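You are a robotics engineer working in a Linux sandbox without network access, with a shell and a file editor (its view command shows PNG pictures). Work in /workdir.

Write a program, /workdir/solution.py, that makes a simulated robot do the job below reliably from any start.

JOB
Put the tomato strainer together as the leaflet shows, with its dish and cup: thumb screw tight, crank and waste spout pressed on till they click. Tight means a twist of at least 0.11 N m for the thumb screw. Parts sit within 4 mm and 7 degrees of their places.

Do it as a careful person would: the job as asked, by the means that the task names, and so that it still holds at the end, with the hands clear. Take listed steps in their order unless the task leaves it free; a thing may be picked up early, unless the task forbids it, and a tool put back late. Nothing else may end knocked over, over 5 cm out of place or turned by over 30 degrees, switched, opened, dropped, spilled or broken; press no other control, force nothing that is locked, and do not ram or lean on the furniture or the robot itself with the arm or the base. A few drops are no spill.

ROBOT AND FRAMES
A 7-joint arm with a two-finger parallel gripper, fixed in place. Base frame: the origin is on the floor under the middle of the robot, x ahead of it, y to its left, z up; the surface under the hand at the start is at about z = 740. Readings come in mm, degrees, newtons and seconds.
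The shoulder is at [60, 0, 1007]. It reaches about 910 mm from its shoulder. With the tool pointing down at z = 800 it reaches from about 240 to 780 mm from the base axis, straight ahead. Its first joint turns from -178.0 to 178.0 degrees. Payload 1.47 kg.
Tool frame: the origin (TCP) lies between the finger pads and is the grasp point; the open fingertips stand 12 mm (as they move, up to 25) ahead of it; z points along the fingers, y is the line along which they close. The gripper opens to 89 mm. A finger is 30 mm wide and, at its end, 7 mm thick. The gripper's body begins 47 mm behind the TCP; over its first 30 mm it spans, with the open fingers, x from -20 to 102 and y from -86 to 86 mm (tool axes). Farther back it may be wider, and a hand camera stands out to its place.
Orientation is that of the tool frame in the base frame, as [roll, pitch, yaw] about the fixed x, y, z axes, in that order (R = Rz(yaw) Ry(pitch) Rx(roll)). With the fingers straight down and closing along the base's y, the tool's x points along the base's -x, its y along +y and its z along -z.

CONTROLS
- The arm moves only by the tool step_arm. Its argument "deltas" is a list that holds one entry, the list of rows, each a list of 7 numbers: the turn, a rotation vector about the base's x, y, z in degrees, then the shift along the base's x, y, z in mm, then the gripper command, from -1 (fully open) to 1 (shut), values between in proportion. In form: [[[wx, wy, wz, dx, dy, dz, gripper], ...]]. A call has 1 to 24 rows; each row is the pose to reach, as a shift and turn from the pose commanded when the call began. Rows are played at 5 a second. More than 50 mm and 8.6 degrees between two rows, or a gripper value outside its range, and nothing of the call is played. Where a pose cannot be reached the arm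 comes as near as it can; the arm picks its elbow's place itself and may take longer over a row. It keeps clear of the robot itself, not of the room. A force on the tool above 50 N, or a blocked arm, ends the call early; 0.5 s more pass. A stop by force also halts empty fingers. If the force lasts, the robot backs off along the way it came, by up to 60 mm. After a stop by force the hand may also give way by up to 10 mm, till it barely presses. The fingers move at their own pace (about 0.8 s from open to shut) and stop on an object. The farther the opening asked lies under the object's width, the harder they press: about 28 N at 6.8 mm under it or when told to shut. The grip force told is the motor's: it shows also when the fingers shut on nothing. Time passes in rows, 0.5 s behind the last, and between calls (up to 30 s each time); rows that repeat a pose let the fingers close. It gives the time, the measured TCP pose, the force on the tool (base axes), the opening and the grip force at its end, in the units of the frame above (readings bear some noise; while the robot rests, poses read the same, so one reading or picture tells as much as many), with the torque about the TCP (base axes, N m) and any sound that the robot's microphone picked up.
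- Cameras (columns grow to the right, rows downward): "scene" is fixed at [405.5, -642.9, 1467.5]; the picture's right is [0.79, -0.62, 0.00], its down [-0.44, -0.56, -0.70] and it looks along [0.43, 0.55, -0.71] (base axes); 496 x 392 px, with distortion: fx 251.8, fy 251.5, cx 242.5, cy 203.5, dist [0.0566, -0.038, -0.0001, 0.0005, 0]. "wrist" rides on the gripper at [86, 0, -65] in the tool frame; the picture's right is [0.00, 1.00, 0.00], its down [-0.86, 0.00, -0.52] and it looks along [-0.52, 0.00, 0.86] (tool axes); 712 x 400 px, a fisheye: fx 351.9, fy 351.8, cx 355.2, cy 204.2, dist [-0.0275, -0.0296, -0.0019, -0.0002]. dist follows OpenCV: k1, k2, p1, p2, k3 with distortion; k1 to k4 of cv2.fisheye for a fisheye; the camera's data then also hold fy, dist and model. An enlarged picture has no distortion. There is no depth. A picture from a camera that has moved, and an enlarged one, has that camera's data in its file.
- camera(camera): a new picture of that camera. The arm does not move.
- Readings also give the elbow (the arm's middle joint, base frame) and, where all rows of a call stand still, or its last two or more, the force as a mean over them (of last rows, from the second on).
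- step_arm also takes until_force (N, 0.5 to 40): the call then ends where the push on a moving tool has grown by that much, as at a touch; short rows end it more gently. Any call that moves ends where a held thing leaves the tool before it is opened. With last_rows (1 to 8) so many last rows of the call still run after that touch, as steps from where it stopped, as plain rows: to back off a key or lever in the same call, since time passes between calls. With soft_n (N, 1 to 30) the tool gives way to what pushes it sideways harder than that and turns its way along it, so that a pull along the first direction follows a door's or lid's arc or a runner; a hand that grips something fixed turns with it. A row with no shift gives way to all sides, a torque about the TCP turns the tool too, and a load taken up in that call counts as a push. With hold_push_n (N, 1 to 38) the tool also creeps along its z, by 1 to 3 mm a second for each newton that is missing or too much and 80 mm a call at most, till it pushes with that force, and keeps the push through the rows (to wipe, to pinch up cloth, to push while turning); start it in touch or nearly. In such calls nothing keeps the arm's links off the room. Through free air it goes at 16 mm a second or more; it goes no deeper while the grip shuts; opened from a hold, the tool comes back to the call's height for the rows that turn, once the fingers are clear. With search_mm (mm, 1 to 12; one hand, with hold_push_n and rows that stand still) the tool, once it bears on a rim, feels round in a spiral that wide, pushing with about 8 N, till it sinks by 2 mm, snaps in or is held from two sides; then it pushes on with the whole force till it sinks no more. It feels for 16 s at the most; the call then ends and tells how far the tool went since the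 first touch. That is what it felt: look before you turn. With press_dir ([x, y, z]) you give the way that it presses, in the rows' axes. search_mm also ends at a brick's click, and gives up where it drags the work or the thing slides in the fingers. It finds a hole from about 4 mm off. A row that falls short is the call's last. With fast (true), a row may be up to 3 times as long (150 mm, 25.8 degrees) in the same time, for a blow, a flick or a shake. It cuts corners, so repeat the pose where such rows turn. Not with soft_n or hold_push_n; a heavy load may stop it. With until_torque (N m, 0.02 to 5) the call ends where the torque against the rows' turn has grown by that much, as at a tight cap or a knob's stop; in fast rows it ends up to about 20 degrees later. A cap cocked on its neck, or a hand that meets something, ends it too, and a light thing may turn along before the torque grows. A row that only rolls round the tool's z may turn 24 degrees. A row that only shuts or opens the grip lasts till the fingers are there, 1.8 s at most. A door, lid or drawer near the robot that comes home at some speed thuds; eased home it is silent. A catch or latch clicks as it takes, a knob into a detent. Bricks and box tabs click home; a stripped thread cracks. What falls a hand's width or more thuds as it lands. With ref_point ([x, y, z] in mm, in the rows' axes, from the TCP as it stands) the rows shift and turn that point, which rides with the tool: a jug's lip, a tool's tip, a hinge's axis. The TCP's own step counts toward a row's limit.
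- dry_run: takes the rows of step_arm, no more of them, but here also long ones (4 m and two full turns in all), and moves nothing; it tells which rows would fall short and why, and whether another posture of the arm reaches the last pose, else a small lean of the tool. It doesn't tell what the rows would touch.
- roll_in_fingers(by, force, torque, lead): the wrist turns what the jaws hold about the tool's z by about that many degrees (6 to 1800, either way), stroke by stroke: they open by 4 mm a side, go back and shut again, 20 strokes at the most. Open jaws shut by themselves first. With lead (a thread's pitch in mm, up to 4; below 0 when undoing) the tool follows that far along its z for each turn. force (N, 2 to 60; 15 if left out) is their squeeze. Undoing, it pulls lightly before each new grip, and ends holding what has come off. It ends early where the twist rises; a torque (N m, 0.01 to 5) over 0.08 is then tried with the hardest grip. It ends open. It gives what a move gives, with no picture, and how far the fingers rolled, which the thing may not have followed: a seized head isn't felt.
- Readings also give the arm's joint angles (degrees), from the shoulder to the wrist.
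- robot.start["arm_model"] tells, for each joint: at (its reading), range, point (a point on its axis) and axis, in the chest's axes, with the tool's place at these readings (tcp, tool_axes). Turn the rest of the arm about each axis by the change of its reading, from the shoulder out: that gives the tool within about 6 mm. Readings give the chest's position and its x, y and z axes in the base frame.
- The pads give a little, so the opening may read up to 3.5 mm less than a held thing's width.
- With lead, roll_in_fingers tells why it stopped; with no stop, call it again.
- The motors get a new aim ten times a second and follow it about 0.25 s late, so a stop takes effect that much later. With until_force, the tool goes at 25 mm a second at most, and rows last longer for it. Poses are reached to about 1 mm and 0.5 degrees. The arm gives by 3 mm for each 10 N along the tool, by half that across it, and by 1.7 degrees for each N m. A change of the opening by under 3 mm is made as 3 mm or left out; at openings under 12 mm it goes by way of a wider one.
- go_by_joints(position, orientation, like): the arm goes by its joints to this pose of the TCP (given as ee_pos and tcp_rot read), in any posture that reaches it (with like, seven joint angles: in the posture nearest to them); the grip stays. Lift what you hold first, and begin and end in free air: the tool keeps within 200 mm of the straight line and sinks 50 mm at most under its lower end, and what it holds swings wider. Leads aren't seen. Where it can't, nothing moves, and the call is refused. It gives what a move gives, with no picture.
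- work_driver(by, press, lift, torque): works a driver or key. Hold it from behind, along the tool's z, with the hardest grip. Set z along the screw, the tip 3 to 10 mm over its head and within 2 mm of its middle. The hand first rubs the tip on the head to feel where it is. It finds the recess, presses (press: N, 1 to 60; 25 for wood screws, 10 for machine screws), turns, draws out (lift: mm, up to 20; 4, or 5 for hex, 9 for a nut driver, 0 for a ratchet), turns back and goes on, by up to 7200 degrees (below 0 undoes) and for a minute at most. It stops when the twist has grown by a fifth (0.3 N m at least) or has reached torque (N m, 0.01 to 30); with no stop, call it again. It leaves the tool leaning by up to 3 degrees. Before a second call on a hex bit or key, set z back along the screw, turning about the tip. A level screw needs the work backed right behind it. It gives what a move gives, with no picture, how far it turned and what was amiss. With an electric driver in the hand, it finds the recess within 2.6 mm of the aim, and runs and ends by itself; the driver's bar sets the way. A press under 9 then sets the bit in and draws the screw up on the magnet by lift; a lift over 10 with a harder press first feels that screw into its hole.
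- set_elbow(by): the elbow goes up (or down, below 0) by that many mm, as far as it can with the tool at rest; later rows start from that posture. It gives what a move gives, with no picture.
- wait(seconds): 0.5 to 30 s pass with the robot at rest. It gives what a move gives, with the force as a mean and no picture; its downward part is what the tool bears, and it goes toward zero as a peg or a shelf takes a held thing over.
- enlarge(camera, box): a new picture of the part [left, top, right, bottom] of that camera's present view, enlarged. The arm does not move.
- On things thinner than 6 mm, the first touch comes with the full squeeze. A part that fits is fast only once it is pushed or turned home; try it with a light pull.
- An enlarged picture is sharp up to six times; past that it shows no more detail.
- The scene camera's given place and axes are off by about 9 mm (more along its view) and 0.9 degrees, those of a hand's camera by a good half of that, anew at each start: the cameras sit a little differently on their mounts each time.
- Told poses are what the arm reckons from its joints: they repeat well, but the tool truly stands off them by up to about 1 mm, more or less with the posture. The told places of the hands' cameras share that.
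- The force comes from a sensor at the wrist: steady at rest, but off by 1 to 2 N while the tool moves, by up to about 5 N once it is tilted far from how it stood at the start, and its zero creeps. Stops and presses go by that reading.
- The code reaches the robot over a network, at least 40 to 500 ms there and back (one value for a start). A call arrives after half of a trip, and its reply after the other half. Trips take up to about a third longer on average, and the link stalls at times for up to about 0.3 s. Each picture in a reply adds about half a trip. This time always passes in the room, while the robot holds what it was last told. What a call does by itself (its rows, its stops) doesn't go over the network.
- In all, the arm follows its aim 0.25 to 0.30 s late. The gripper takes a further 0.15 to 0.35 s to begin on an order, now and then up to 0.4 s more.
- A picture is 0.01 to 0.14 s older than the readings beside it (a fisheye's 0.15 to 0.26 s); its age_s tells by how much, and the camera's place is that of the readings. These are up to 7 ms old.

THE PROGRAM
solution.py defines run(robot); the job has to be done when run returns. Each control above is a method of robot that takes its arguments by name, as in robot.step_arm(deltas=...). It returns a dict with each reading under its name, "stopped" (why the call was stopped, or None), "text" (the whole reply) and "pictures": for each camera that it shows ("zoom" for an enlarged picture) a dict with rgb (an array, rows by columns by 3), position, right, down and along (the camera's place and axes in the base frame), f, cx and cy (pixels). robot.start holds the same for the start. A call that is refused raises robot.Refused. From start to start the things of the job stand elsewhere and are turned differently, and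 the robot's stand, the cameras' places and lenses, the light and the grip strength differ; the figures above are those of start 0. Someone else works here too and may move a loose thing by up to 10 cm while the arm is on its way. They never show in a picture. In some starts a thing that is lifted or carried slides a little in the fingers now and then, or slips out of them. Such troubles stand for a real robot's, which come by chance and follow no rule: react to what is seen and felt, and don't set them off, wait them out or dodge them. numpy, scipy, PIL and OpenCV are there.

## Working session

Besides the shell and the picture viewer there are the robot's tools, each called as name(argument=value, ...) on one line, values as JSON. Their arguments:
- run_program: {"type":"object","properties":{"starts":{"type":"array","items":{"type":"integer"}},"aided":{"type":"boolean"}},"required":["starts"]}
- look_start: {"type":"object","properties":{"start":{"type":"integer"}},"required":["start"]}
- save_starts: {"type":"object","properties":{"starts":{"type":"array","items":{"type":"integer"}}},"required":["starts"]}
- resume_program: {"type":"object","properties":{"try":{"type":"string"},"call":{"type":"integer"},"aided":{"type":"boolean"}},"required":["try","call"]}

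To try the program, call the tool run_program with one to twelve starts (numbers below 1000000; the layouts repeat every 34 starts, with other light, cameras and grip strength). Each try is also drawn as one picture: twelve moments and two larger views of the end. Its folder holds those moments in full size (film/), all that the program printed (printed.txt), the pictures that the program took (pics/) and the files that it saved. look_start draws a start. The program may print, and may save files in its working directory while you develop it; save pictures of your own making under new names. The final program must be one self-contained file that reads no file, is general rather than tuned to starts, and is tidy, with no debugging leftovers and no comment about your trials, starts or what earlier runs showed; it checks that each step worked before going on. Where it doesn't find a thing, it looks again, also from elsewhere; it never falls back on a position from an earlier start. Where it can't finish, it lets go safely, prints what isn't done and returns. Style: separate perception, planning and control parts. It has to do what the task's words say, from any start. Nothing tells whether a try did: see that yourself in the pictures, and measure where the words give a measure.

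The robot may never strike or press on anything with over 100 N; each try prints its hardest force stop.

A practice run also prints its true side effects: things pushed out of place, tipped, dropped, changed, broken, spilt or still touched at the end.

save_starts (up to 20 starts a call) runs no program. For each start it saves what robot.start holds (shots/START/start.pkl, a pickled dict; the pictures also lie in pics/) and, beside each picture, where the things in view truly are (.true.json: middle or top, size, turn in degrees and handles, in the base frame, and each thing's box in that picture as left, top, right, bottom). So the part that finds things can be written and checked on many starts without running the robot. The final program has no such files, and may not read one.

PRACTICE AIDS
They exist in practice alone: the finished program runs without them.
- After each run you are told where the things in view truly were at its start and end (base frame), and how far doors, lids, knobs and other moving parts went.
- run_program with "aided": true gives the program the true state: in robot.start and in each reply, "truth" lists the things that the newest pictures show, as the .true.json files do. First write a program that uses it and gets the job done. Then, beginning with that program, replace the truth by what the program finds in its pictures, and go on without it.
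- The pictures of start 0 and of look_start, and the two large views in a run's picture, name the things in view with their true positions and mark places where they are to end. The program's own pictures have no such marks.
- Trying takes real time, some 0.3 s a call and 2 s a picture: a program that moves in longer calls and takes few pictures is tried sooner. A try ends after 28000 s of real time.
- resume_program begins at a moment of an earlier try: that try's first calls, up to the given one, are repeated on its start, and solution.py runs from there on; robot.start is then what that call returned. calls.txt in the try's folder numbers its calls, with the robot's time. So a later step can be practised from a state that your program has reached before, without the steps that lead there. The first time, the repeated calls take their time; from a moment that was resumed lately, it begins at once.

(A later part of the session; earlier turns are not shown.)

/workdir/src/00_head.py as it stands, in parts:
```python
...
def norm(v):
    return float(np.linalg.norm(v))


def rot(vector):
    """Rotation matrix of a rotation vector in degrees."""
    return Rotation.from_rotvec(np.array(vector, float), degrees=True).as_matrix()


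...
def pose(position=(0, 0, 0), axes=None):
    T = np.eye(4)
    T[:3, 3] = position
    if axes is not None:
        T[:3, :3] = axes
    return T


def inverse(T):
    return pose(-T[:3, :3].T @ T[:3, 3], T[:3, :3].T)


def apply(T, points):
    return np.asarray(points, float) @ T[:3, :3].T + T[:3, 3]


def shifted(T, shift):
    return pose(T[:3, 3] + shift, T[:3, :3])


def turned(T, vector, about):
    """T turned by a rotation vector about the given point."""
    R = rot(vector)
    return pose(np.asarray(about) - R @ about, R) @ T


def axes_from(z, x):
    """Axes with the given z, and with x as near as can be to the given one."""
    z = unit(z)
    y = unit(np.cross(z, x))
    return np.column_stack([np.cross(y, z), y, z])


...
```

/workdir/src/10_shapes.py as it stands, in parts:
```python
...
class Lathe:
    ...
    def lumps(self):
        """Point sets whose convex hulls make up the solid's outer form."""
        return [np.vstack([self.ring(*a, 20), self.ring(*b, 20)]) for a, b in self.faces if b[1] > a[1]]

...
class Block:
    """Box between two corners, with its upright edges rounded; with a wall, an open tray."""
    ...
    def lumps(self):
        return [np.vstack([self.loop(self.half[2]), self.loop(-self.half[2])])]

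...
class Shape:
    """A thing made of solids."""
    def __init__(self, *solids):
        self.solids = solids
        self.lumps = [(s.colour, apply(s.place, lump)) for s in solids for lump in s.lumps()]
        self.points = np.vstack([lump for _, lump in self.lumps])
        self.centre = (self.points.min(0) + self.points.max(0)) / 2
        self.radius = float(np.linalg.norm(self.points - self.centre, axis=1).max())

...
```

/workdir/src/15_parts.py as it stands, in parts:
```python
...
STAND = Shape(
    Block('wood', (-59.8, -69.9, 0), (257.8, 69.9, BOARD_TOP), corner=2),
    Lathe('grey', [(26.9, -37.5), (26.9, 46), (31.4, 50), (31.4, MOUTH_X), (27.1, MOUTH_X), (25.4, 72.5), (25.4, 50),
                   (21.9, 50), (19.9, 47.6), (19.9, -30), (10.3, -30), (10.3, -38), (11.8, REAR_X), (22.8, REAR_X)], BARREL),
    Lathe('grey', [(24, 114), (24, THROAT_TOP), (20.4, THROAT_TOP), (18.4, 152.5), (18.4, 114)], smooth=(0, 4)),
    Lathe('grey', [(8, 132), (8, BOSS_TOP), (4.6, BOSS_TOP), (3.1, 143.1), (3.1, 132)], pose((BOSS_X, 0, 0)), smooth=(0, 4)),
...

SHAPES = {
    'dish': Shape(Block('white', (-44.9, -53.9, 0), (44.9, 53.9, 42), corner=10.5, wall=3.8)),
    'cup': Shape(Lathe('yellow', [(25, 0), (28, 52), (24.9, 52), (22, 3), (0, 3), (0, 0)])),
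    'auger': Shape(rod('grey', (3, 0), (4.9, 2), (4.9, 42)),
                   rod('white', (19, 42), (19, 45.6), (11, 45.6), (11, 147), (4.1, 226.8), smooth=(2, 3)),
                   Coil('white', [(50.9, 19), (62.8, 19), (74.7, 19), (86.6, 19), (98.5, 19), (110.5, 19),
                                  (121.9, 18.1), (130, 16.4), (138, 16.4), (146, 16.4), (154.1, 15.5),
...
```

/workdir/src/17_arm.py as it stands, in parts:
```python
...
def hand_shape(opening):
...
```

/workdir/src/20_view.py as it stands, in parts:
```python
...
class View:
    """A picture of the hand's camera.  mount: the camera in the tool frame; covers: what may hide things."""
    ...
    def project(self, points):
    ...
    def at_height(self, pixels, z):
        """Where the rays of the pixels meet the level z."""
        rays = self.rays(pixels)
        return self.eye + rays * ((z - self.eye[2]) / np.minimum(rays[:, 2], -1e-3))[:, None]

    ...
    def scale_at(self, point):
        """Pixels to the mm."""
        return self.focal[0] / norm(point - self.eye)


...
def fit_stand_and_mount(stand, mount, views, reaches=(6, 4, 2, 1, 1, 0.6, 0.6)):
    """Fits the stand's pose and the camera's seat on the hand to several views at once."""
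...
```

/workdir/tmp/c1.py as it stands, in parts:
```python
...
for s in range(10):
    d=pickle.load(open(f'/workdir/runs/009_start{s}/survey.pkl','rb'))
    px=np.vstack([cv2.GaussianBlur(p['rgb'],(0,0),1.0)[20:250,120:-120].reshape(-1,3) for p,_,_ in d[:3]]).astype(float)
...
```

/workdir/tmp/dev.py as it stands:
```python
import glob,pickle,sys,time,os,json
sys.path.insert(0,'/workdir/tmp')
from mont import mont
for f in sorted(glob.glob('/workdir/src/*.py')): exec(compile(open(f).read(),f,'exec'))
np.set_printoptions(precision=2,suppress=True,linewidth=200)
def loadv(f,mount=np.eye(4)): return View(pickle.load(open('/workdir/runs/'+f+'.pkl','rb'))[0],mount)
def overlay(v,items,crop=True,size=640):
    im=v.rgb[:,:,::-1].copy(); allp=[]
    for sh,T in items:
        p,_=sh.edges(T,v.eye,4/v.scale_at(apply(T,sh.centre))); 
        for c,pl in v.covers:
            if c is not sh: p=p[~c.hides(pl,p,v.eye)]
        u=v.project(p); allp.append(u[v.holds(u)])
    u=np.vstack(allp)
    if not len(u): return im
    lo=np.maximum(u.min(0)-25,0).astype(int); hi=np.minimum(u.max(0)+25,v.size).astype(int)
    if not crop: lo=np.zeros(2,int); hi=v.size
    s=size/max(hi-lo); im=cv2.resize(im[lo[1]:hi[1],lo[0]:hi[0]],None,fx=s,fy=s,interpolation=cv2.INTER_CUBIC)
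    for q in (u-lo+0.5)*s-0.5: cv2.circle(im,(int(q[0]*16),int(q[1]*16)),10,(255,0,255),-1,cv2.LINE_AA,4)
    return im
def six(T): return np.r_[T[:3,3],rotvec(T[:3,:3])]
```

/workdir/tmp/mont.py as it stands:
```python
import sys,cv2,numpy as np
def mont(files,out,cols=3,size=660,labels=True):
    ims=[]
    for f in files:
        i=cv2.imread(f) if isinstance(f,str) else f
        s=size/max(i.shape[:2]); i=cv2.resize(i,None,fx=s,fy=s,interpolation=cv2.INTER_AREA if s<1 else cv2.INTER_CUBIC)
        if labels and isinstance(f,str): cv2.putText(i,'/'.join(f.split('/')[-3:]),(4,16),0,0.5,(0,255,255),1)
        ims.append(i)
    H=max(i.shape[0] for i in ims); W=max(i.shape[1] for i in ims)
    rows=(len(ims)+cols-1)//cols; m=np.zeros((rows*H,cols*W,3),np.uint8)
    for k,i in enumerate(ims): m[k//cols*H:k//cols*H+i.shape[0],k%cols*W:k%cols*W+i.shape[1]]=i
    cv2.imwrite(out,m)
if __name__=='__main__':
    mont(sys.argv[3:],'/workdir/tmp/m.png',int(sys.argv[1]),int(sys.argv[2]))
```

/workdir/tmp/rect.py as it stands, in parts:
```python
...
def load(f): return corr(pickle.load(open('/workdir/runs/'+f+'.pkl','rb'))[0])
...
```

View /workdir/tmp/m.png

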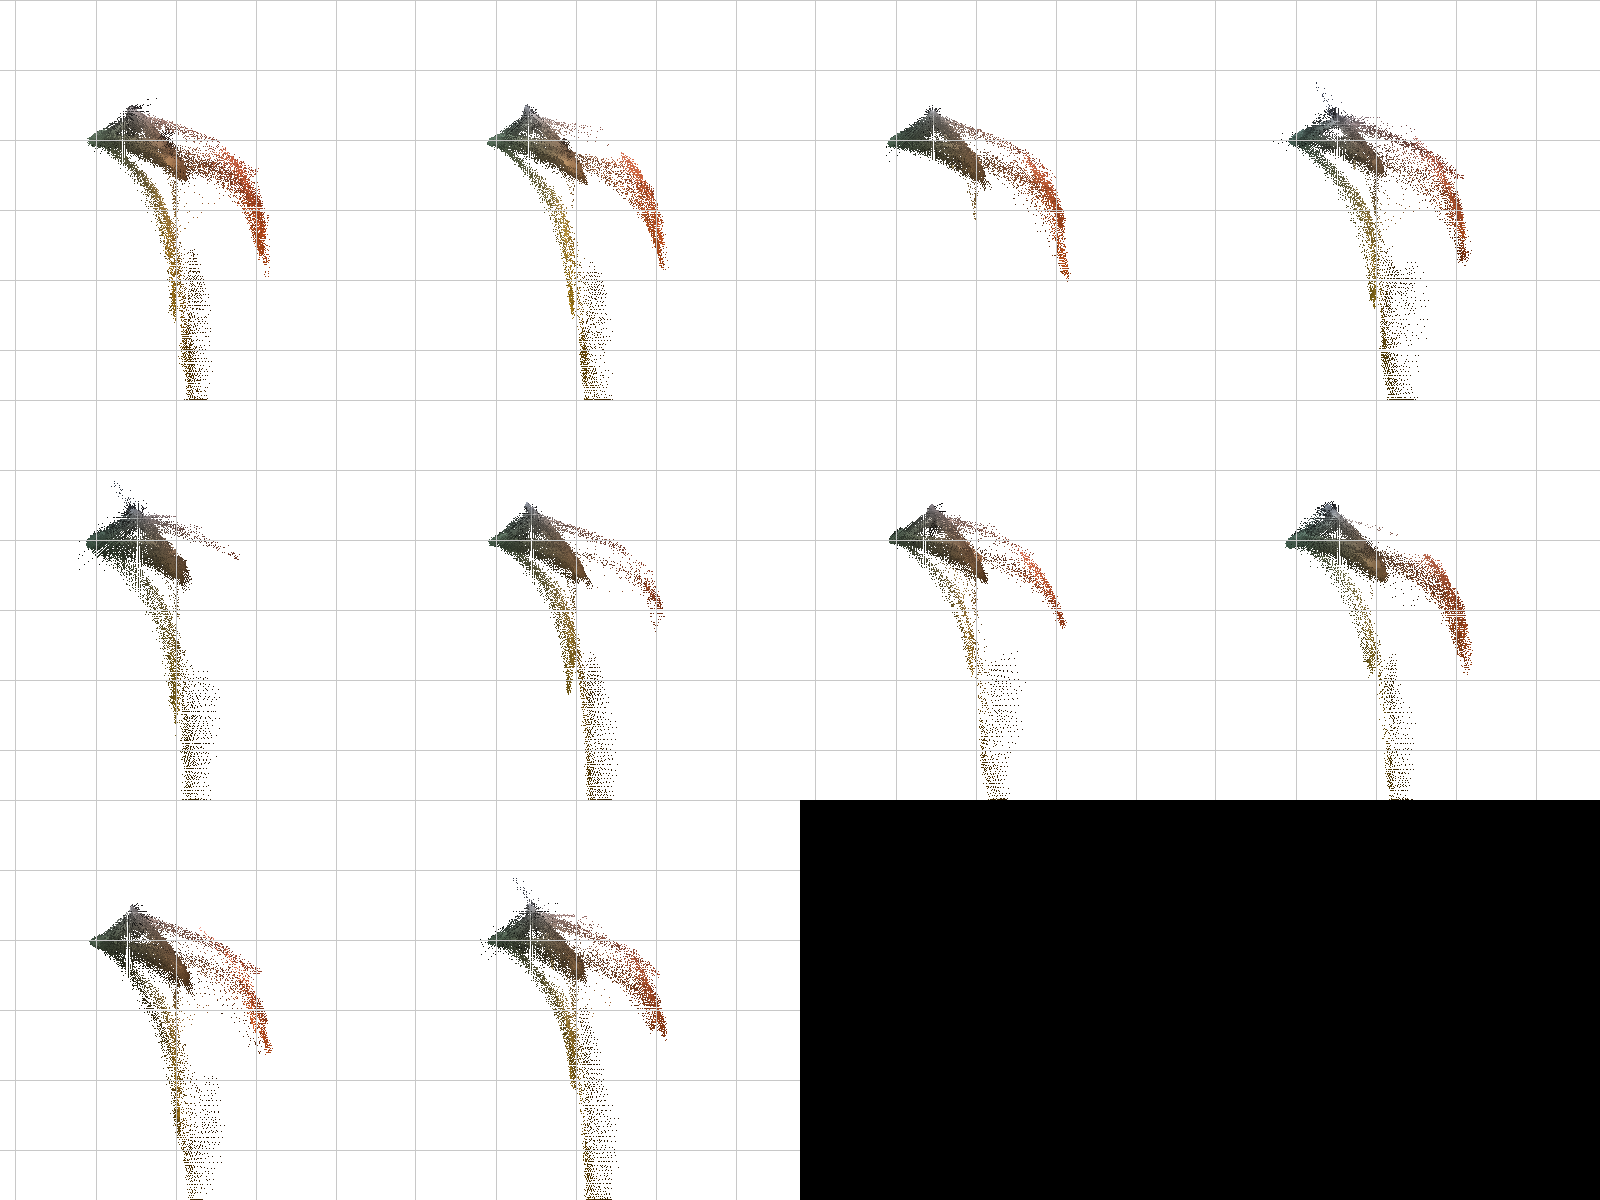

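```bash
cd /workdir; cat > tmp/c2.py <<'E'
from dev import *
COLOURS = ('table', 'wood', 'orange', 'yellow', 'blue', 'black', 'grey', 'white')
def table_tone(pictures):
    pixels = np.log(np.vstack([cv2.blur(p['rgb'], (3, 3))[::4, ::4].reshape(-1, 3) for p in pictures]) + 4.0)
    green = (pixels[:, 0] - pixels[:, 1] < -0.1) & (pixels[:, 2] - pixels[:, 1] < -0.03)
    return np.median(pixels[green], axis=0)
def classes(rgb, tone):
    light = np.log(cv2.GaussianBlur(rgb.astype(np.float32), (0, 0), 0.8) + 4) - tone
    red, blue, bright = light[..., 0] - light[..., 1], light[..., 2] - light[..., 1], light[..., 1]
    rules = {'orange': red > 0.7, 'yellow': (blue < -0.5), 'blue': blue - red > 0.25,
             'wood': (red > 0.25) & (red - blue > 0.33), 'table': (red + blue < 0.2) & (bright<0.45) & (bright>-0.7), 'black': bright < -0.35, 'white': bright > 0.4}
    return np.select(list(rules.values()), [COLOURS.index(c) for c in rules], COLOURS.index('grey'))
pal=np.array([(0,120,0),(40,90,150),(0,100,255),(0,255,255),(255,0,0),(0,0,0),(130,130,130),(255,255,255)],np.uint8)
ims=[]
for s in map(int,sys.argv[1:]):
    d=pickle.load(open(f'/workdir/runs/009_start{s}/survey.pkl','rb'))
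    tone=table_tone([p for p,_,_ in d[:3]]); print(np.exp(tone)-4)
    ims+=[pal[classes(p['rgb'],tone)] for p,_,_ in d[1:3]]
mont(ims,'/workdir/tmp/m.png',2,712)
E
cd tmp; python3 c2.py 0 3 4 5
```

```text
[83. 98. 80.]
[74. 98. 88.]
[60. 79. 67.]
[73. 92. 76.]
```

View /workdir/tmp/m.png

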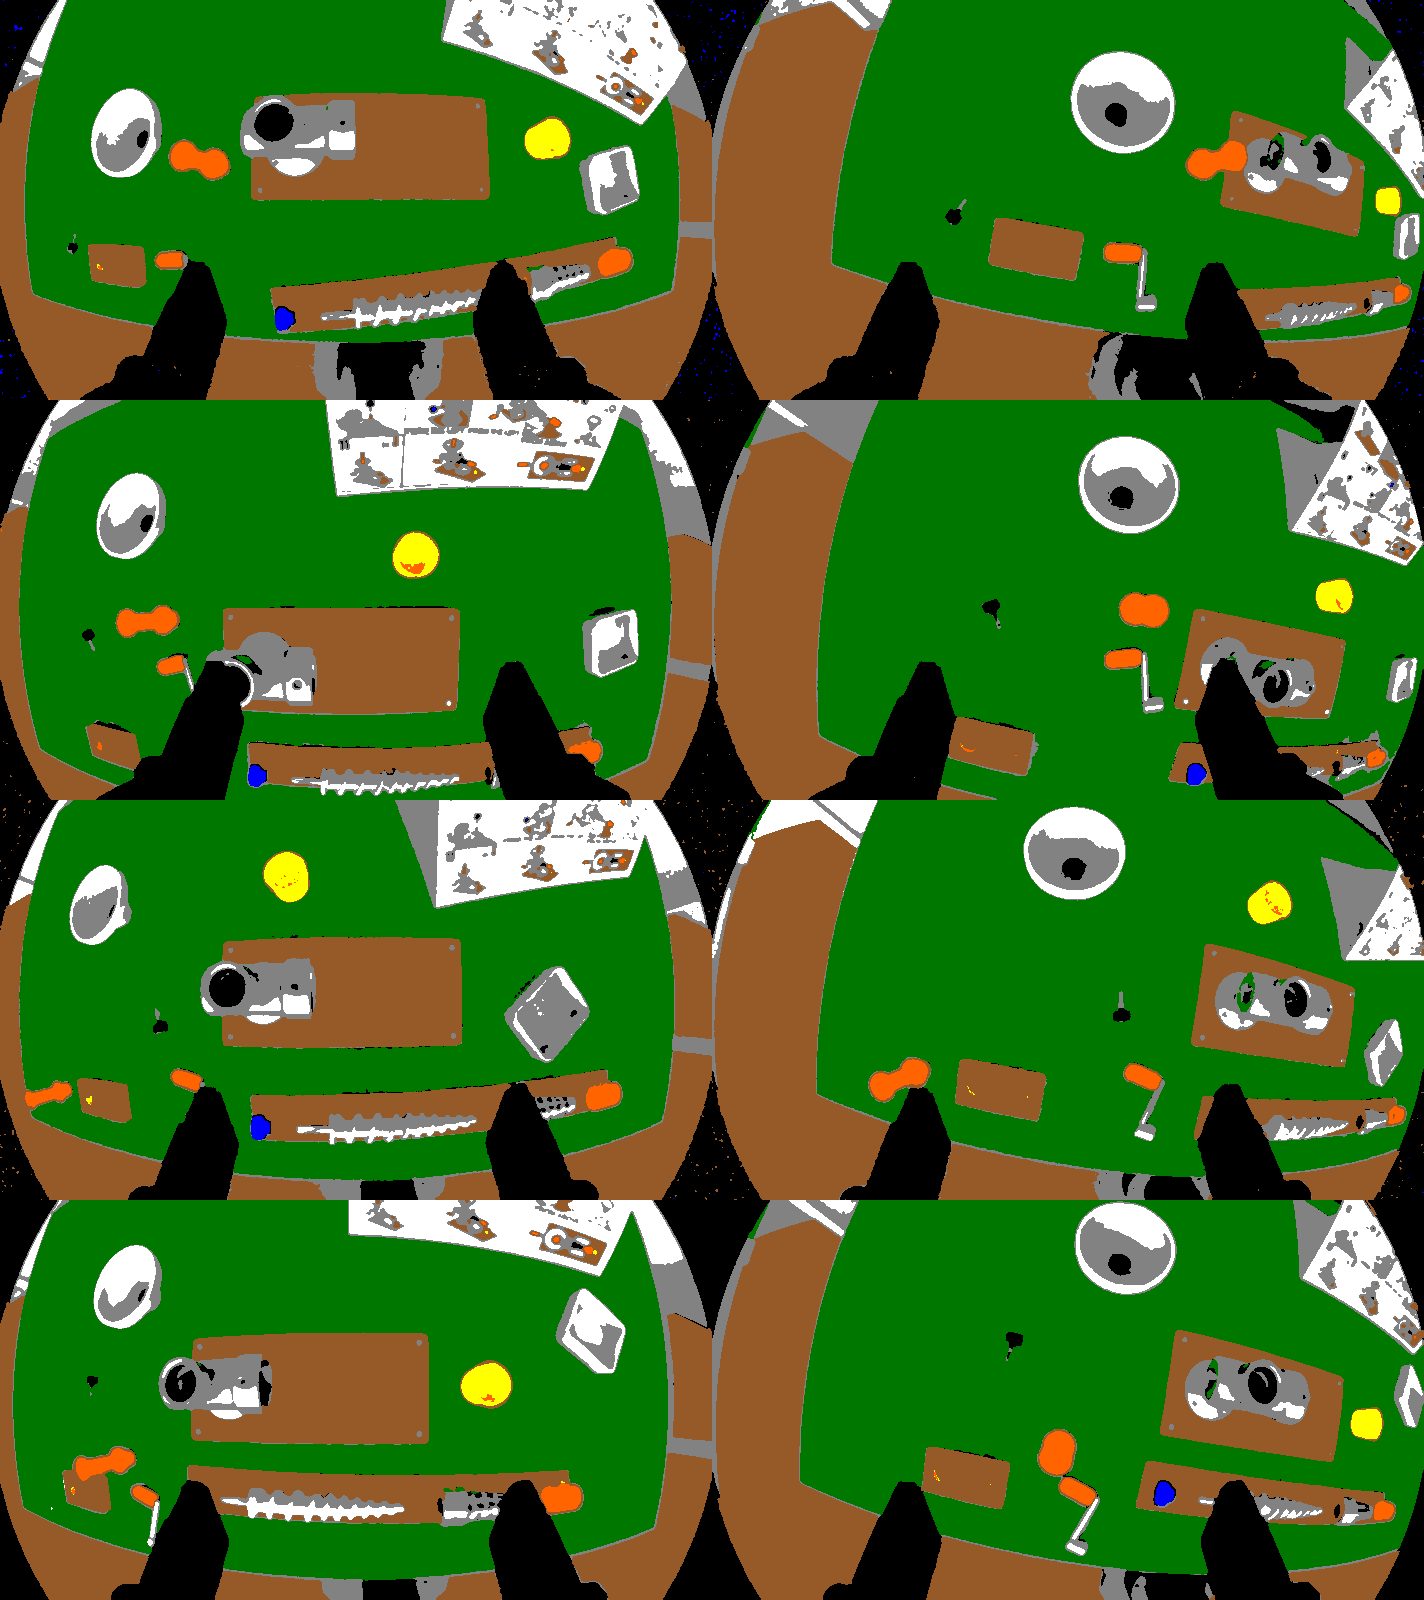

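```bash
cd /workdir; python3 - <<'E'
import re
p='src/15_parts.py'; s=open(p).read()
s=s.replace("'grey'","'pale'").replace("'white'","'pale'")
s=s.replace("""SHAPES = {
""","""SHAPES = {
    'stand': STAND,
    'leaflet': Shape(*(Block('pale', (x, -1, 0), (x + 105, 1, 282), pose((0, 96.5 * side, 0), rot(X * 20 * side)))
                       for x in (-210, -105, 0, 105) for side in (-1, 1))),
    'rest': Shape(*(Block('wood', (x, -32, 0), (x + 111, 32, 10)) for x in np.arange(5) * 111 - 277.5)),
""")
open(p,'w').write(s)
p='src/17_arm.py'; s=open(p).read()
s=s.replace("'white'","'pale'"); open(p,'w').write(s)
E
cat > src/25_find.py <<'E'
# =============================================================================
# Perception: finding things by their colours and outlines
# =============================================================================

COLOURS = ('table', 'wood', 'orange', 'yellow', 'blue', 'black', 'pale', 'hidden')
HIDDEN = COLOURS.index('hidden')

# What a pixel of a colour (column) counts where a thing's colour (row) should be seen.
CREDIT = np.array([[0, 0, 0, 0, 0, 0, 0, 0],
                   [-1, 1, 0, 0, 0, 0, 0, 0],
                   [-1, -0.3, 1, -0.3, -0.5, -0.3, -0.5, 0],
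                   [-1, -0.3, 0.5, 1, -0.5, -0.3, -0.5, 0],
                   [-1, -0.7, -0.5, -0.5, 1, 0.3, -0.3, 0],
                   [-1, -0.7, -0.5, -0.5, 0, 1, 0, 0],
                   [-1, -0.7, -0.5, -0.5, -0.5, 0.5, 1, 0]])


def table_tone(pictures):
    """The logarithm of the table's green, by which colours are told in any light."""
    pixels = np.log(np.vstack([cv2.blur(p['rgb'], (3, 3))[::4, ::4].reshape(-1, 3) for p in pictures]) + 4.0)
    green = (pixels[:, 0] - pixels[:, 1] < -0.1) & (pixels[:, 2] - pixels[:, 1] < -0.03)
    return np.median(pixels[green] if green.any() else pixels, axis=0)


def colour_map(view, tone, hand):
    """Each pixel's colour.  The hand and the room round the table count as hidden."""
    light = np.log(cv2.GaussianBlur(view.rgb.astype(np.float32), (0, 0), 0.8) + 4) - tone
    red, blue, bright = light[..., 0] - light[..., 1], light[..., 2] - light[..., 1], light[..., 1]
    rules = {'yellow': (blue < -0.5) & (red < 0.75), 'orange': red > 0.7, 'blue': blue - red > 0.25,
             'wood': (red > 0.25) & (red - blue > 0.33), 'table': (red + blue < 0.2) & (np.abs(bright + 0.1) < 0.6),
             'black': bright < -0.35}
    colours = np.select(list(rules.values()), [COLOURS.index(c) for c in rules], COLOURS.index('pale')).astype(np.uint8)
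    hidden = (colours == COLOURS.index('black')) & (grown(drawing(hand, view.tool, view), 18) > 0)
    table = cv2.findNonZero(cv2.erode(np.uint8(colours == 0), np.ones((7, 7))))
    if table is not None:
        room = cv2.fillConvexPoly(np.ones_like(colours), cv2.convexHull(table), 0)
        hidden |= (room > 0) & ((colours != COLOURS.index('orange')) | (bright < -1))
    colours[hidden] = HIDDEN
    return colours


def grown(mask, pixels):
    return cv2.dilate(mask, np.ones((2 * pixels + 1, 2 * pixels + 1), np.uint8))


def paint(shape, T, pixels, size):
    """A picture of a shape's colours (0: none), given where its points fall."""
    canvas = np.zeros(size[::-1], np.uint8)
    corners = np.split(np.int32(np.clip(pixels, -2000, 3000) * 8), np.cumsum([len(lump) for _, lump in shape.lumps]))
    for i in np.argsort(shape.lump_centres @ T[2, :3]):
        cv2.fillConvexPoly(canvas, cv2.convexHull(corners[i]), COLOURS.index(shape.lumps[i][0]), shift=3)
    return canvas


def drawing(shape, T, view):
    return paint(shape, T, view.project(apply(T, shape.points)), view.size)


class Search:
    """Looks for one thing in some views; what the other known things account for is left out."""

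    def __init__(self, name, views, known):
        self.shape, self.views, self.colour = SHAPES[name], views, COLOURS.index(MARKS[name][0])
        self.mark = np.array(MARKS[name][1], float)
        self.maps = []
        for view in views:
            colours = view.colours.copy()
            for other, T in known.items():
                if other != name:
                    taken = grown(np.uint8(drawing(SHAPES[other], T, view) == self.colour), 2)
                    colours[(taken > 0) & (colours == self.colour)] = HIDDEN
            self.maps.append(colours)

    def score(self, T):
        """Near 1 where the outline at T fills a patch of the right colours in all views."""
        credit = area = 0.0
        for view, colours in zip(self.views, self.maps):
            pixels = view.project(apply(T, self.shape.points))
            band = int(np.clip(0.15 * self.shape.radius * view.scale_at(T[:3, 3]), 3, 12))
            low = np.maximum(pixels.min(0) - band, 0).astype(int)
            high = np.minimum(pixels.max(0) + band + 2, view.size).astype(int)
            if np.any(high - low < 2):
                continue
            drawn, seen = paint(self.shape, T, pixels - low, high - low), colours[low[1]:high[1], low[0]:high[0]]
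            around = (grown(np.uint8(drawn == self.colour), band) > 0) & (drawn == 0)
            credit += CREDIT[drawn, seen].sum() - np.sum(around & (seen == self.colour))
            area += np.sum((drawn > 0) * np.where(seen == HIDDEN, 0.15, 1.0))
        return credit / (area + 40)

    def seeds(self, height):
        """Where the middles of patches of the thing's colour would lie at that height."""
        found = []
        for view, colours in zip(self.views, self.maps):
            patch = cv2.morphologyEx(np.uint8(colours == self.colour), cv2.MORPH_CLOSE, np.ones((3, 3)))
            for erosion in (3, 9, 21):
                _, _, stats, middles = cv2.connectedComponentsWithStats(cv2.erode(patch, np.ones((erosion,) * 2)))
                for stat, middle in zip(stats[1:], middles[1:]):
                    point = view.at_height(middle, height)[0]
                    span = (max(stat[2:4]) + erosion) / view.scale_at(point)
                    if (0.3 < span / self.shape.radius < 4 and norm(point[:2]) < 1150
                            and all(norm(point - other) > 0.25 * self.shape.radius for other in found)):
                        found.append(point)
        return found

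    def climb(self, T, score):
        """Slides and turns the thing as long as its score grows."""
        step = 0.15 * self.shape.radius
        while step > 0.7:
            turn = Z * np.degrees(step / self.shape.radius)
            tries = [shifted(T, step * axis) for axis in (X, -X, Y, -Y)]
            tries += [turned(T, sign * turn, apply(T, self.mark)) for sign in (1, -1)]
            scores = [self.score(t) for t in tries]
            if max(scores) > score + 1e-3:
                T, score = tries[int(np.argmax(scores))], max(scores)
            else:
                step /= 2
        return score, T

    def best(self, attitudes, near=None):
        """The best score and pose.  attitudes: poses whose place on the table and turn about z are open."""
        tries = []
        for attitude in attitudes:
            round_ = self.shape.round and abs(attitude[2, 2]) > 0.99
            for seed in self.seeds(apply(attitude, self.mark)[2]):
                if near is None or norm(seed[:2] - near[0][:2]) < near[1]:
                    spun = [turned(attitude, Z * yaw, (0, 0, 0)) for yaw in range(0, 360, 360 if round_ else 30)]
                    tries += sorted(((self.score(T), T) for T in (shifted(T, seed - apply(T, self.mark)) for T in spun)),
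                                    key=lambda entry: -entry[0])[:2]
        tries.sort(key=lambda entry: -entry[0])
        return max((self.climb(T, score) for score, T in tries[:5]), key=lambda entry: entry[0], default=(0.0, None))


E
cat >> src/15_parts.py <<'E'
# The colour by which each thing is first picked out, and the middle of that patch.
MARKS = {'stand': ('wood', (115, 0, 12)), 'leaflet': ('pale', (0, 0, 90)), 'rest': ('wood', (0, 0, 10)),
         'block': ('wood', (0, 0, 15)), 'dish': ('pale', (0, 0, 21)), 'cup': ('yellow', (0, 0, 26)),
         'auger': ('pale', (0, 0, 115)), 'screen': ('pale', (0, 0, 45)), 'screw': ('black', (0, 0, 30)),
         'bushing': ('blue', (0, 0, 12)), 'crank': ('orange', (68, 0, 48)), 'spout': ('orange', (0, 0, 25)),
         'hopper': ('pale', (0, 0, 65)), 'plunger': ('orange', (0, 0, 62))}

TABLE, CRADLE = 740.0, 786.0


def resting(name, tilt, level=TABLE):
    """A thing on a level surface, its z tilted from upright about its x."""
    R = rot(X * tilt)
    return pose(Z * (level - (SHAPES[name].points @ R[2]).min()), R)


def usual_attitudes(name):
    if name in ('auger', 'screen', 'bushing', 'spout'):
        return [pose(Z * CRADLE, rot(X * 90))]
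    return [resting(name, tilt) for tilt in {'screw': (90,), 'crank': (90, -90)}.get(name, (0,))]


E
python3 - <<'E'
p='/workdir/src/10_shapes.py'; s=open(p).read()
s=s.replace("""        self.centre = (self.points""","""        self.lump_centres = np.array([lump.mean(0) for _, lump in self.lumps])
        self.round = not any(isinstance(s, Block) for s in solids)
        self.centre = (self.points""")
open(p,'w').write(s)
E
cat > tmp/f1.py <<'E'
from dev import *
MOUNT0=pose((86.3,0,-64.6),axes_from((-.5166,0,.8562),Y))
NM={'pulp dish':'dish','skins cup':'cup','strainer auger':'auger','strainer screen':'screen','shaft bushing':'bushing','strainer hopper':'hopper','strainer plunger':'plunger','thumb screw':'screw','strainer crank':'crank','waste spout':'spout'}
ims=[]
for s in map(int,sys.argv[1:]):
    d=pickle.load(open(f'/workdir/runs/009_start{s}/survey.pkl','rb'))
    tone=table_tone([p for p,_,_ in d[:3]]); hand=hand_shape(88.8)
    views=[View(p,t,MOUNT0) for p,t,_ in d]
    for v in views: v.colours=colour_map(v,tone,hand)
    truth={NM[t['name']]:t for _,_,tr in d for t in tr if t['name'] in NM}
    known={}; line=f'{s}: '; t0=time.time()
    for n in ('stand','leaflet','rest','block','hopper','dish','cup','auger','screen','plunger','spout','crank','bushing','screw'):
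        t1=time.time()
        sc,T=Search(n,views,known).best(usual_attitudes(n))
        if T is not None: known[n]=T
        e=norm(apply(T,SHAPES[n].centre)-truth[n]['centre']) if n in truth and T is not None else -1
        line+=f'{n[:5]} {sc:.2f}'+(f'/{e:.0f}' if e>=0 else '')+' '
    print(line,f'{time.time()-t0:.0f}s')
    for v in views[1:3]: ims.append(overlay(v,[(SHAPES[n],T) for n,T in known.items()],crop=False,size=800))
mont(ims[:6],'/workdir/tmp/m.png',2,800)
E
cd tmp; python3 f1.py 0 1 2 3 4 5 6 7 8 9
```

```text
0: stand 0.86 leafl 0.71 rest 0.54 block 0.89 hoppe 0.85/9 dish 0.88/8 cup 0.78/8 auger 0.78/9 scree 0.64/7 plung 0.69/8 spout 0.75/11 crank 0.58/849 bushi 0.55/15 screw 0.35/251  7s
1: stand 0.87 leafl 0.73 rest 0.56 block 0.91 hoppe 0.92/3 dish 0.89/1 cup 0.82/2 auger 0.82/1 scree 0.64/1 plung 0.75/1 spout 0.82/2 crank 0.69/902 bushi 0.69/2 screw 0.38/868  6s
2: stand 0.84 leafl 0.70 rest 0.58 block 0.87 hoppe 0.88/3 dish 0.81/2 cup 0.75/2 auger 0.75/5 scree 0.47/6 plung 0.76/2 spout 0.81/3 crank 0.66/850 bushi 0.55/4 screw 0.35/690  7s
3: stand 0.87 leafl 0.68 rest 0.61 block 0.89 hoppe 0.90/4 dish 0.89/3 cup 0.68/5 auger 0.67/4 scree 0.51/6 plung 0.75/5 spout 0.68/7 crank 0.79/730 bushi 0.69/6 screw 0.39/237  6s
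4: stand 0.84 leafl 0.72 rest 0.55 block 0.86 hoppe 0.91/6 dish 0.91/7 cup 0.83/6 auger 0.78/8 scree 0.62/7 plung 0.70/8 spout 0.83/6 crank 0.54/769 bushi 0.65/8 screw 0.34/180  7s
5: stand 0.81 leafl 0.71 rest 0.59 block 0.88 hoppe 0.87/3 dish 0.83/7 cup 0.77/5 auger 0.77/6 scree 0.51/502 plung 0.73/5 spout 0.80/4 crank 0.79/952 bushi 0.60/7 screw 0.32/180  6s
6: stand 0.86 leafl 0.76 rest 0.57 block 0.88 hoppe 0.89/2 dish 0.91/3 cup 0.74/1 auger 0.76/2 scree 0.72/1 plung 0.70/5 spout 0.83/1 crank 0.55/781 bushi 0.66/4 screw 0.38/454  6s
7: stand 0.86 leafl 0.68 rest 0.55 block 0.85 hoppe 0.84/2 dish 0.88/6 cup 0.65/12 auger 0.70/7 scree 0.61/1051 plung 0.62/5 spout 0.75/10 crank 0.53/883 bushi 0.39/6 screw 0.46/313  6s
8: stand 0.84 leafl 0.70 rest 0.56 block 0.81 hoppe 0.86/0 dish 0.87/6 cup 0.70/3 auger 0.73/5 scree 0.49/8 plung 0.58/1 spout 0.62/8 crank 0.66/737 bushi 0.55/1 screw 0.48/301  6s
9: stand 0.85 leafl 0.71 rest 0.61 block 0.90 hoppe 0.93/5 dish 0.91/7 cup 0.77/4 auger 0.75/5 scree 0.57/446 plung 0.75/3 spout 0.84/4 crank 0.75/767 bushi 0.53/2 screw 0.35/237  7s
```

View /workdir/tmp/m.png

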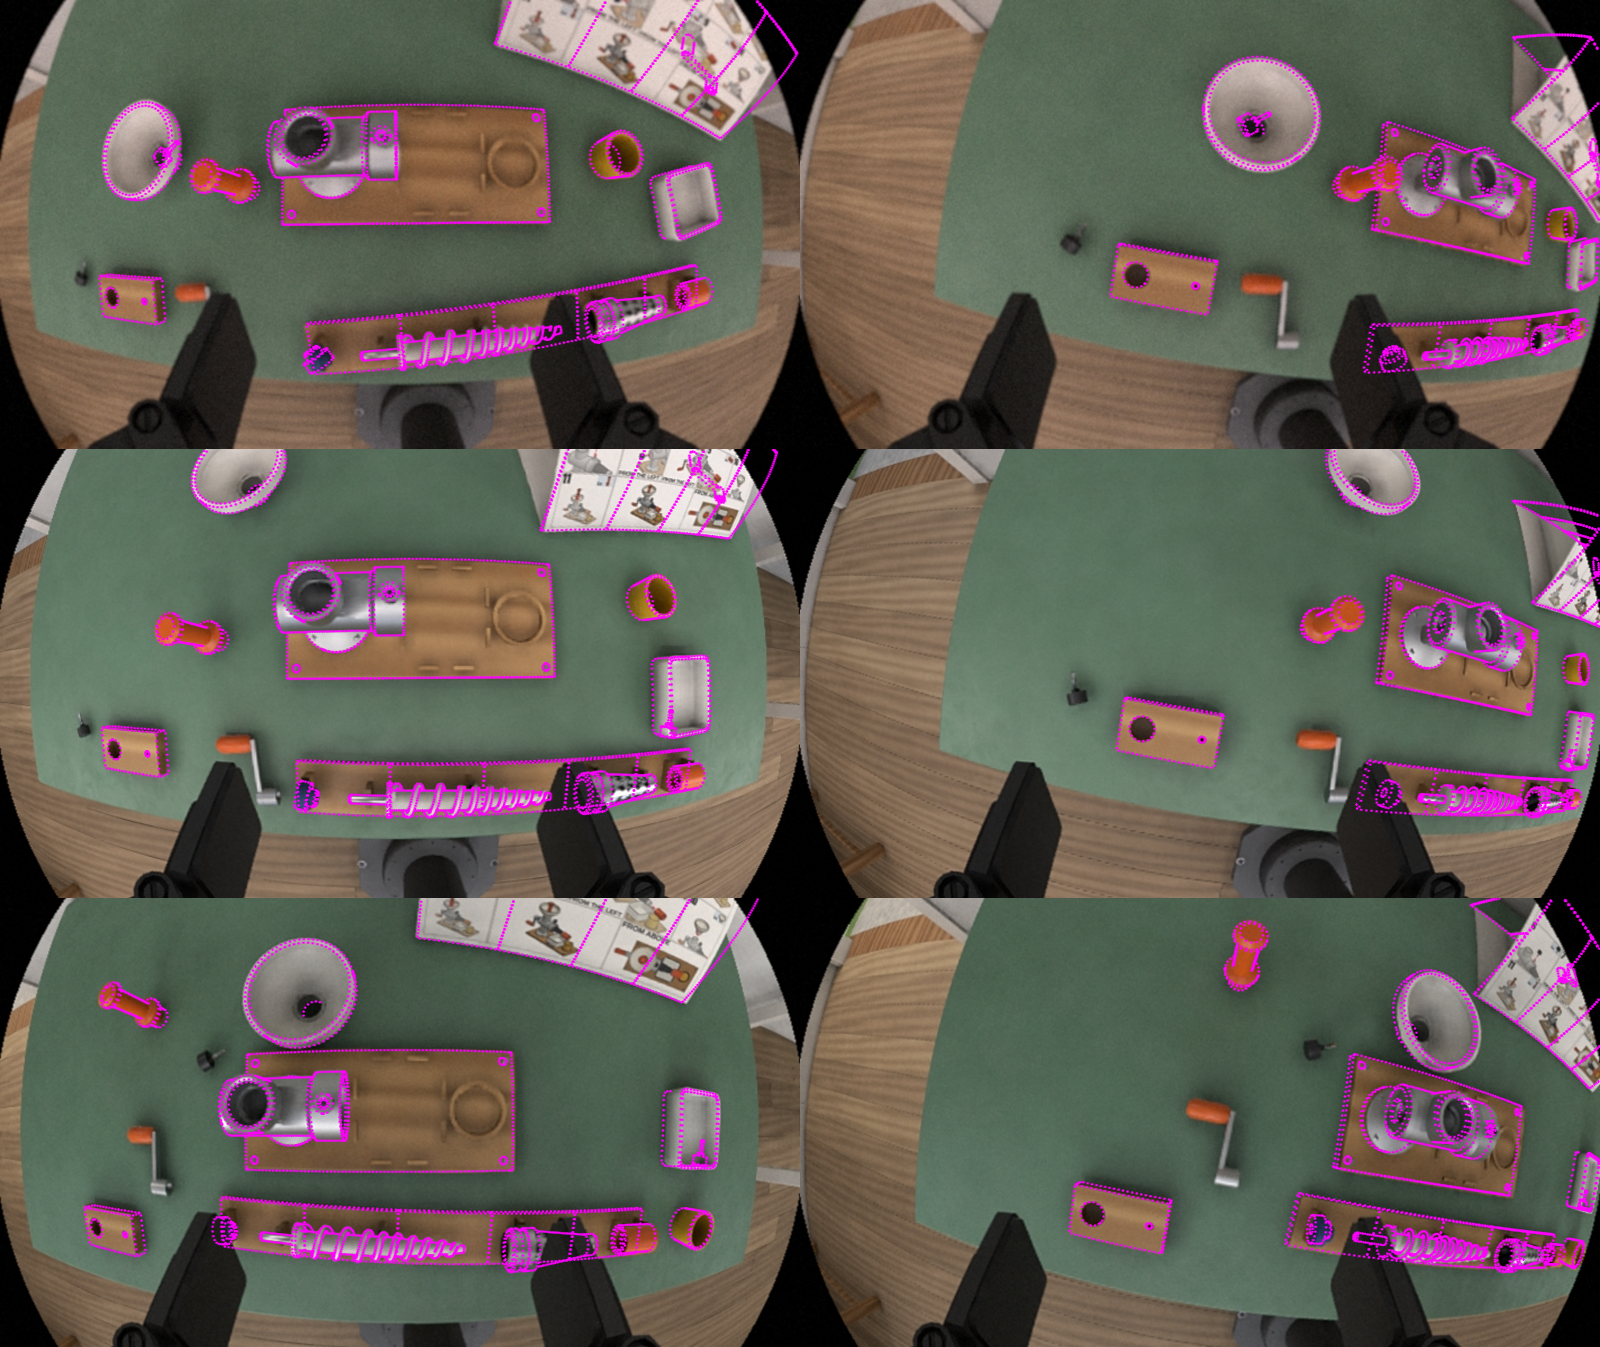

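```bash
cd /workdir; python3 - <<'E'
p='/workdir/src/25_find.py'; s=open(p).read()
old=s[s.index("            for other, T in known.items():"):s.index("            self.maps.append(colours)")]
new="""            for other, T in known.items():
                if other != name:
                    drawn = grown(drawing(SHAPES[other], T, view), 2)
                    taken = drawn > 0 if other == 'leaflet' else CREDIT[drawn, colours] > 0
                    colours[taken & ((colours != WOOD) | (self.colour == WOOD) | (other == 'leaflet'))] = HIDDEN
"""
s=s.replace(old,new).replace("HIDDEN = COLOURS.index('hidden')","WOOD, HIDDEN = COLOURS.index('wood'), COLOURS.index('hidden')")
open(p,'w').write(s)
p='/workdir/tmp/f1.py'; s=open(p).read()
s=s.replace("        if T is not None: known[n]=T\n","""        if n=='stand':
            T,m=fit_stand_and_mount(T,MOUNT0,views,reaches=(12,8,5,3,2,2)); print('   ',six(T),six(inverse(MOUNT0)@m))
        if T is not None: known[n]=T
""")
open(p,'w').write(s)
E
cd tmp; python3 f1.py 0 1 2 3 4 5 6 7 8 9
```

```text
    [670.8  172.83 739.82   0.01  -0.   -89.92] [-1.88  3.5  -0.96 -0.25  0.7  -0.28]
0: stand 0.86 leafl 0.73 rest 0.57 block 0.93 hoppe 0.91/3 dish 0.89/3 cup 0.83/2 auger 0.80/2 scree 0.64/2 plung 0.77/3 spout 0.85/5 crank 0.60/2 bushi 0.62/7 screw 0.20/3  8s
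    [671.23 171.52 738.75   0.05   0.02 -89.96] [-0.86 -1.49  1.98 -0.15  0.04 -0.11]
1: stand 0.87 leafl 0.74 rest 0.56 block 0.91 hoppe 0.95/2 dish 0.90/2 cup 0.82/3 auger 0.83/1 scree 0.64/2 plung 0.76/2 spout 0.81/3 crank 0.51/2 bushi 0.70/2 screw 0.29/4  7s
    [624.8  222.04 741.2    0.02   0.01 -89.9 ] [ 2.91 -5.06  4.13  0.   -0.33 -0.37]
2: stand 0.84 leafl 0.71 rest 0.61 block 0.91 hoppe 0.94/6 dish 0.86/5 cup 0.77/6 auger 0.82/3 scree 0.50/3 plung 0.79/5 spout 0.89/7 crank 0.55/6 bushi 0.68/5 screw 0.49/5  7s
    [522.45 217.71 737.84   0.04   0.   -90.18] [-2.56  2.4  -2.38 -0.01  0.4  -0.27]
3: stand 0.87 leafl 0.69 rest 0.62 block 0.88 hoppe 0.94/4 dish 0.90/2 cup 0.74/3 auger 0.69/3 scree 0.50/5 plung 0.77/3 spout 0.76/4 crank 0.61/3 bushi 0.75/4 screw 0.37/5  6s
    [621.78 219.81 741.24   0.02   0.02 -90.08] [-2.09 -2.83 -0.12  0.54 -0.04  0.37]
4: stand 0.84 leafl 0.73 rest 0.58 block 0.91 hoppe 0.93/3 dish 0.93/1 cup 0.87/3 auger 0.83/1 scree 0.68/1 plung 0.72/3 spout 0.88/2 crank 0.54/1 bushi 0.59/7 screw 0.49/4  7s
    [622.17 269.01 740.02   0.01  -0.02 -90.09] [ 0.24 -0.86  7.07  0.15 -0.59  0.2 ]
5: stand 0.81 leafl 0.74 rest 0.61 block 0.87 hoppe 0.94/2 dish 0.93/4 cup 0.84/3 auger 0.82/2 scree 0.51/5 plung 0.74/2 spout 0.86/3 crank 0.64/1 bushi 0.62/6 screw 0.20/2  6s
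    [620.8  119.01 741.96   0.03   0.03 -90.08] [ 0.22 -1.66  0.44 -0.06  0.08  0.3 ]
6: stand 0.86 leafl 0.76 rest 0.59 block 0.91 hoppe 0.91/1 dish 0.92/3 cup 0.75/2 auger 0.78/2 scree 0.75/2 plung 0.71/3 spout 0.85/2 crank 0.55/2 bushi 0.66/1 screw 0.43/1  7s
    [673.07 122.86 738.6   -0.01  -0.01 -89.9 ] [-1.83  1.31 -8.06 -0.05  0.17  0.04]
7: stand 0.86 leafl 0.72 rest 0.58 block 0.93 hoppe 0.95/5 dish 0.92/5 cup 0.71/6 auger 0.79/4 scree 0.61/4 plung 0.77/5 spout 0.85/6 crank 0.64/4 bushi 0.65/5 screw 0.39/5  6s
    [622.1  271.32 737.44   0.02   0.03 -89.93] [-2.12  1.95 -6.44  0.07 -0.01  0.28]
8: stand 0.84 leafl 0.73 rest 0.61 block 0.89 hoppe 0.95/1 dish 0.94/4 cup 0.86/0 auger 0.83/2 scree 0.53/4 plung 0.74/1 spout 0.76/4 crank 0.62/4 bushi 0.69/1 screw 0.22/2  7s
    [571.97 218.4  740.09   0.03   0.   -90.09] [-1.13  1.26  1.78  0.1  -0.17  0.07]
9: stand 0.85 leafl 0.71 rest 0.61 block 0.90 hoppe 0.94/3 dish 0.93/3 cup 0.78/1 auger 0.76/3 scree 0.55/2 plung 0.75/2 spout 0.83/2 crank 0.65/3 bushi 0.62/5 screw 0.35/3  7s
```

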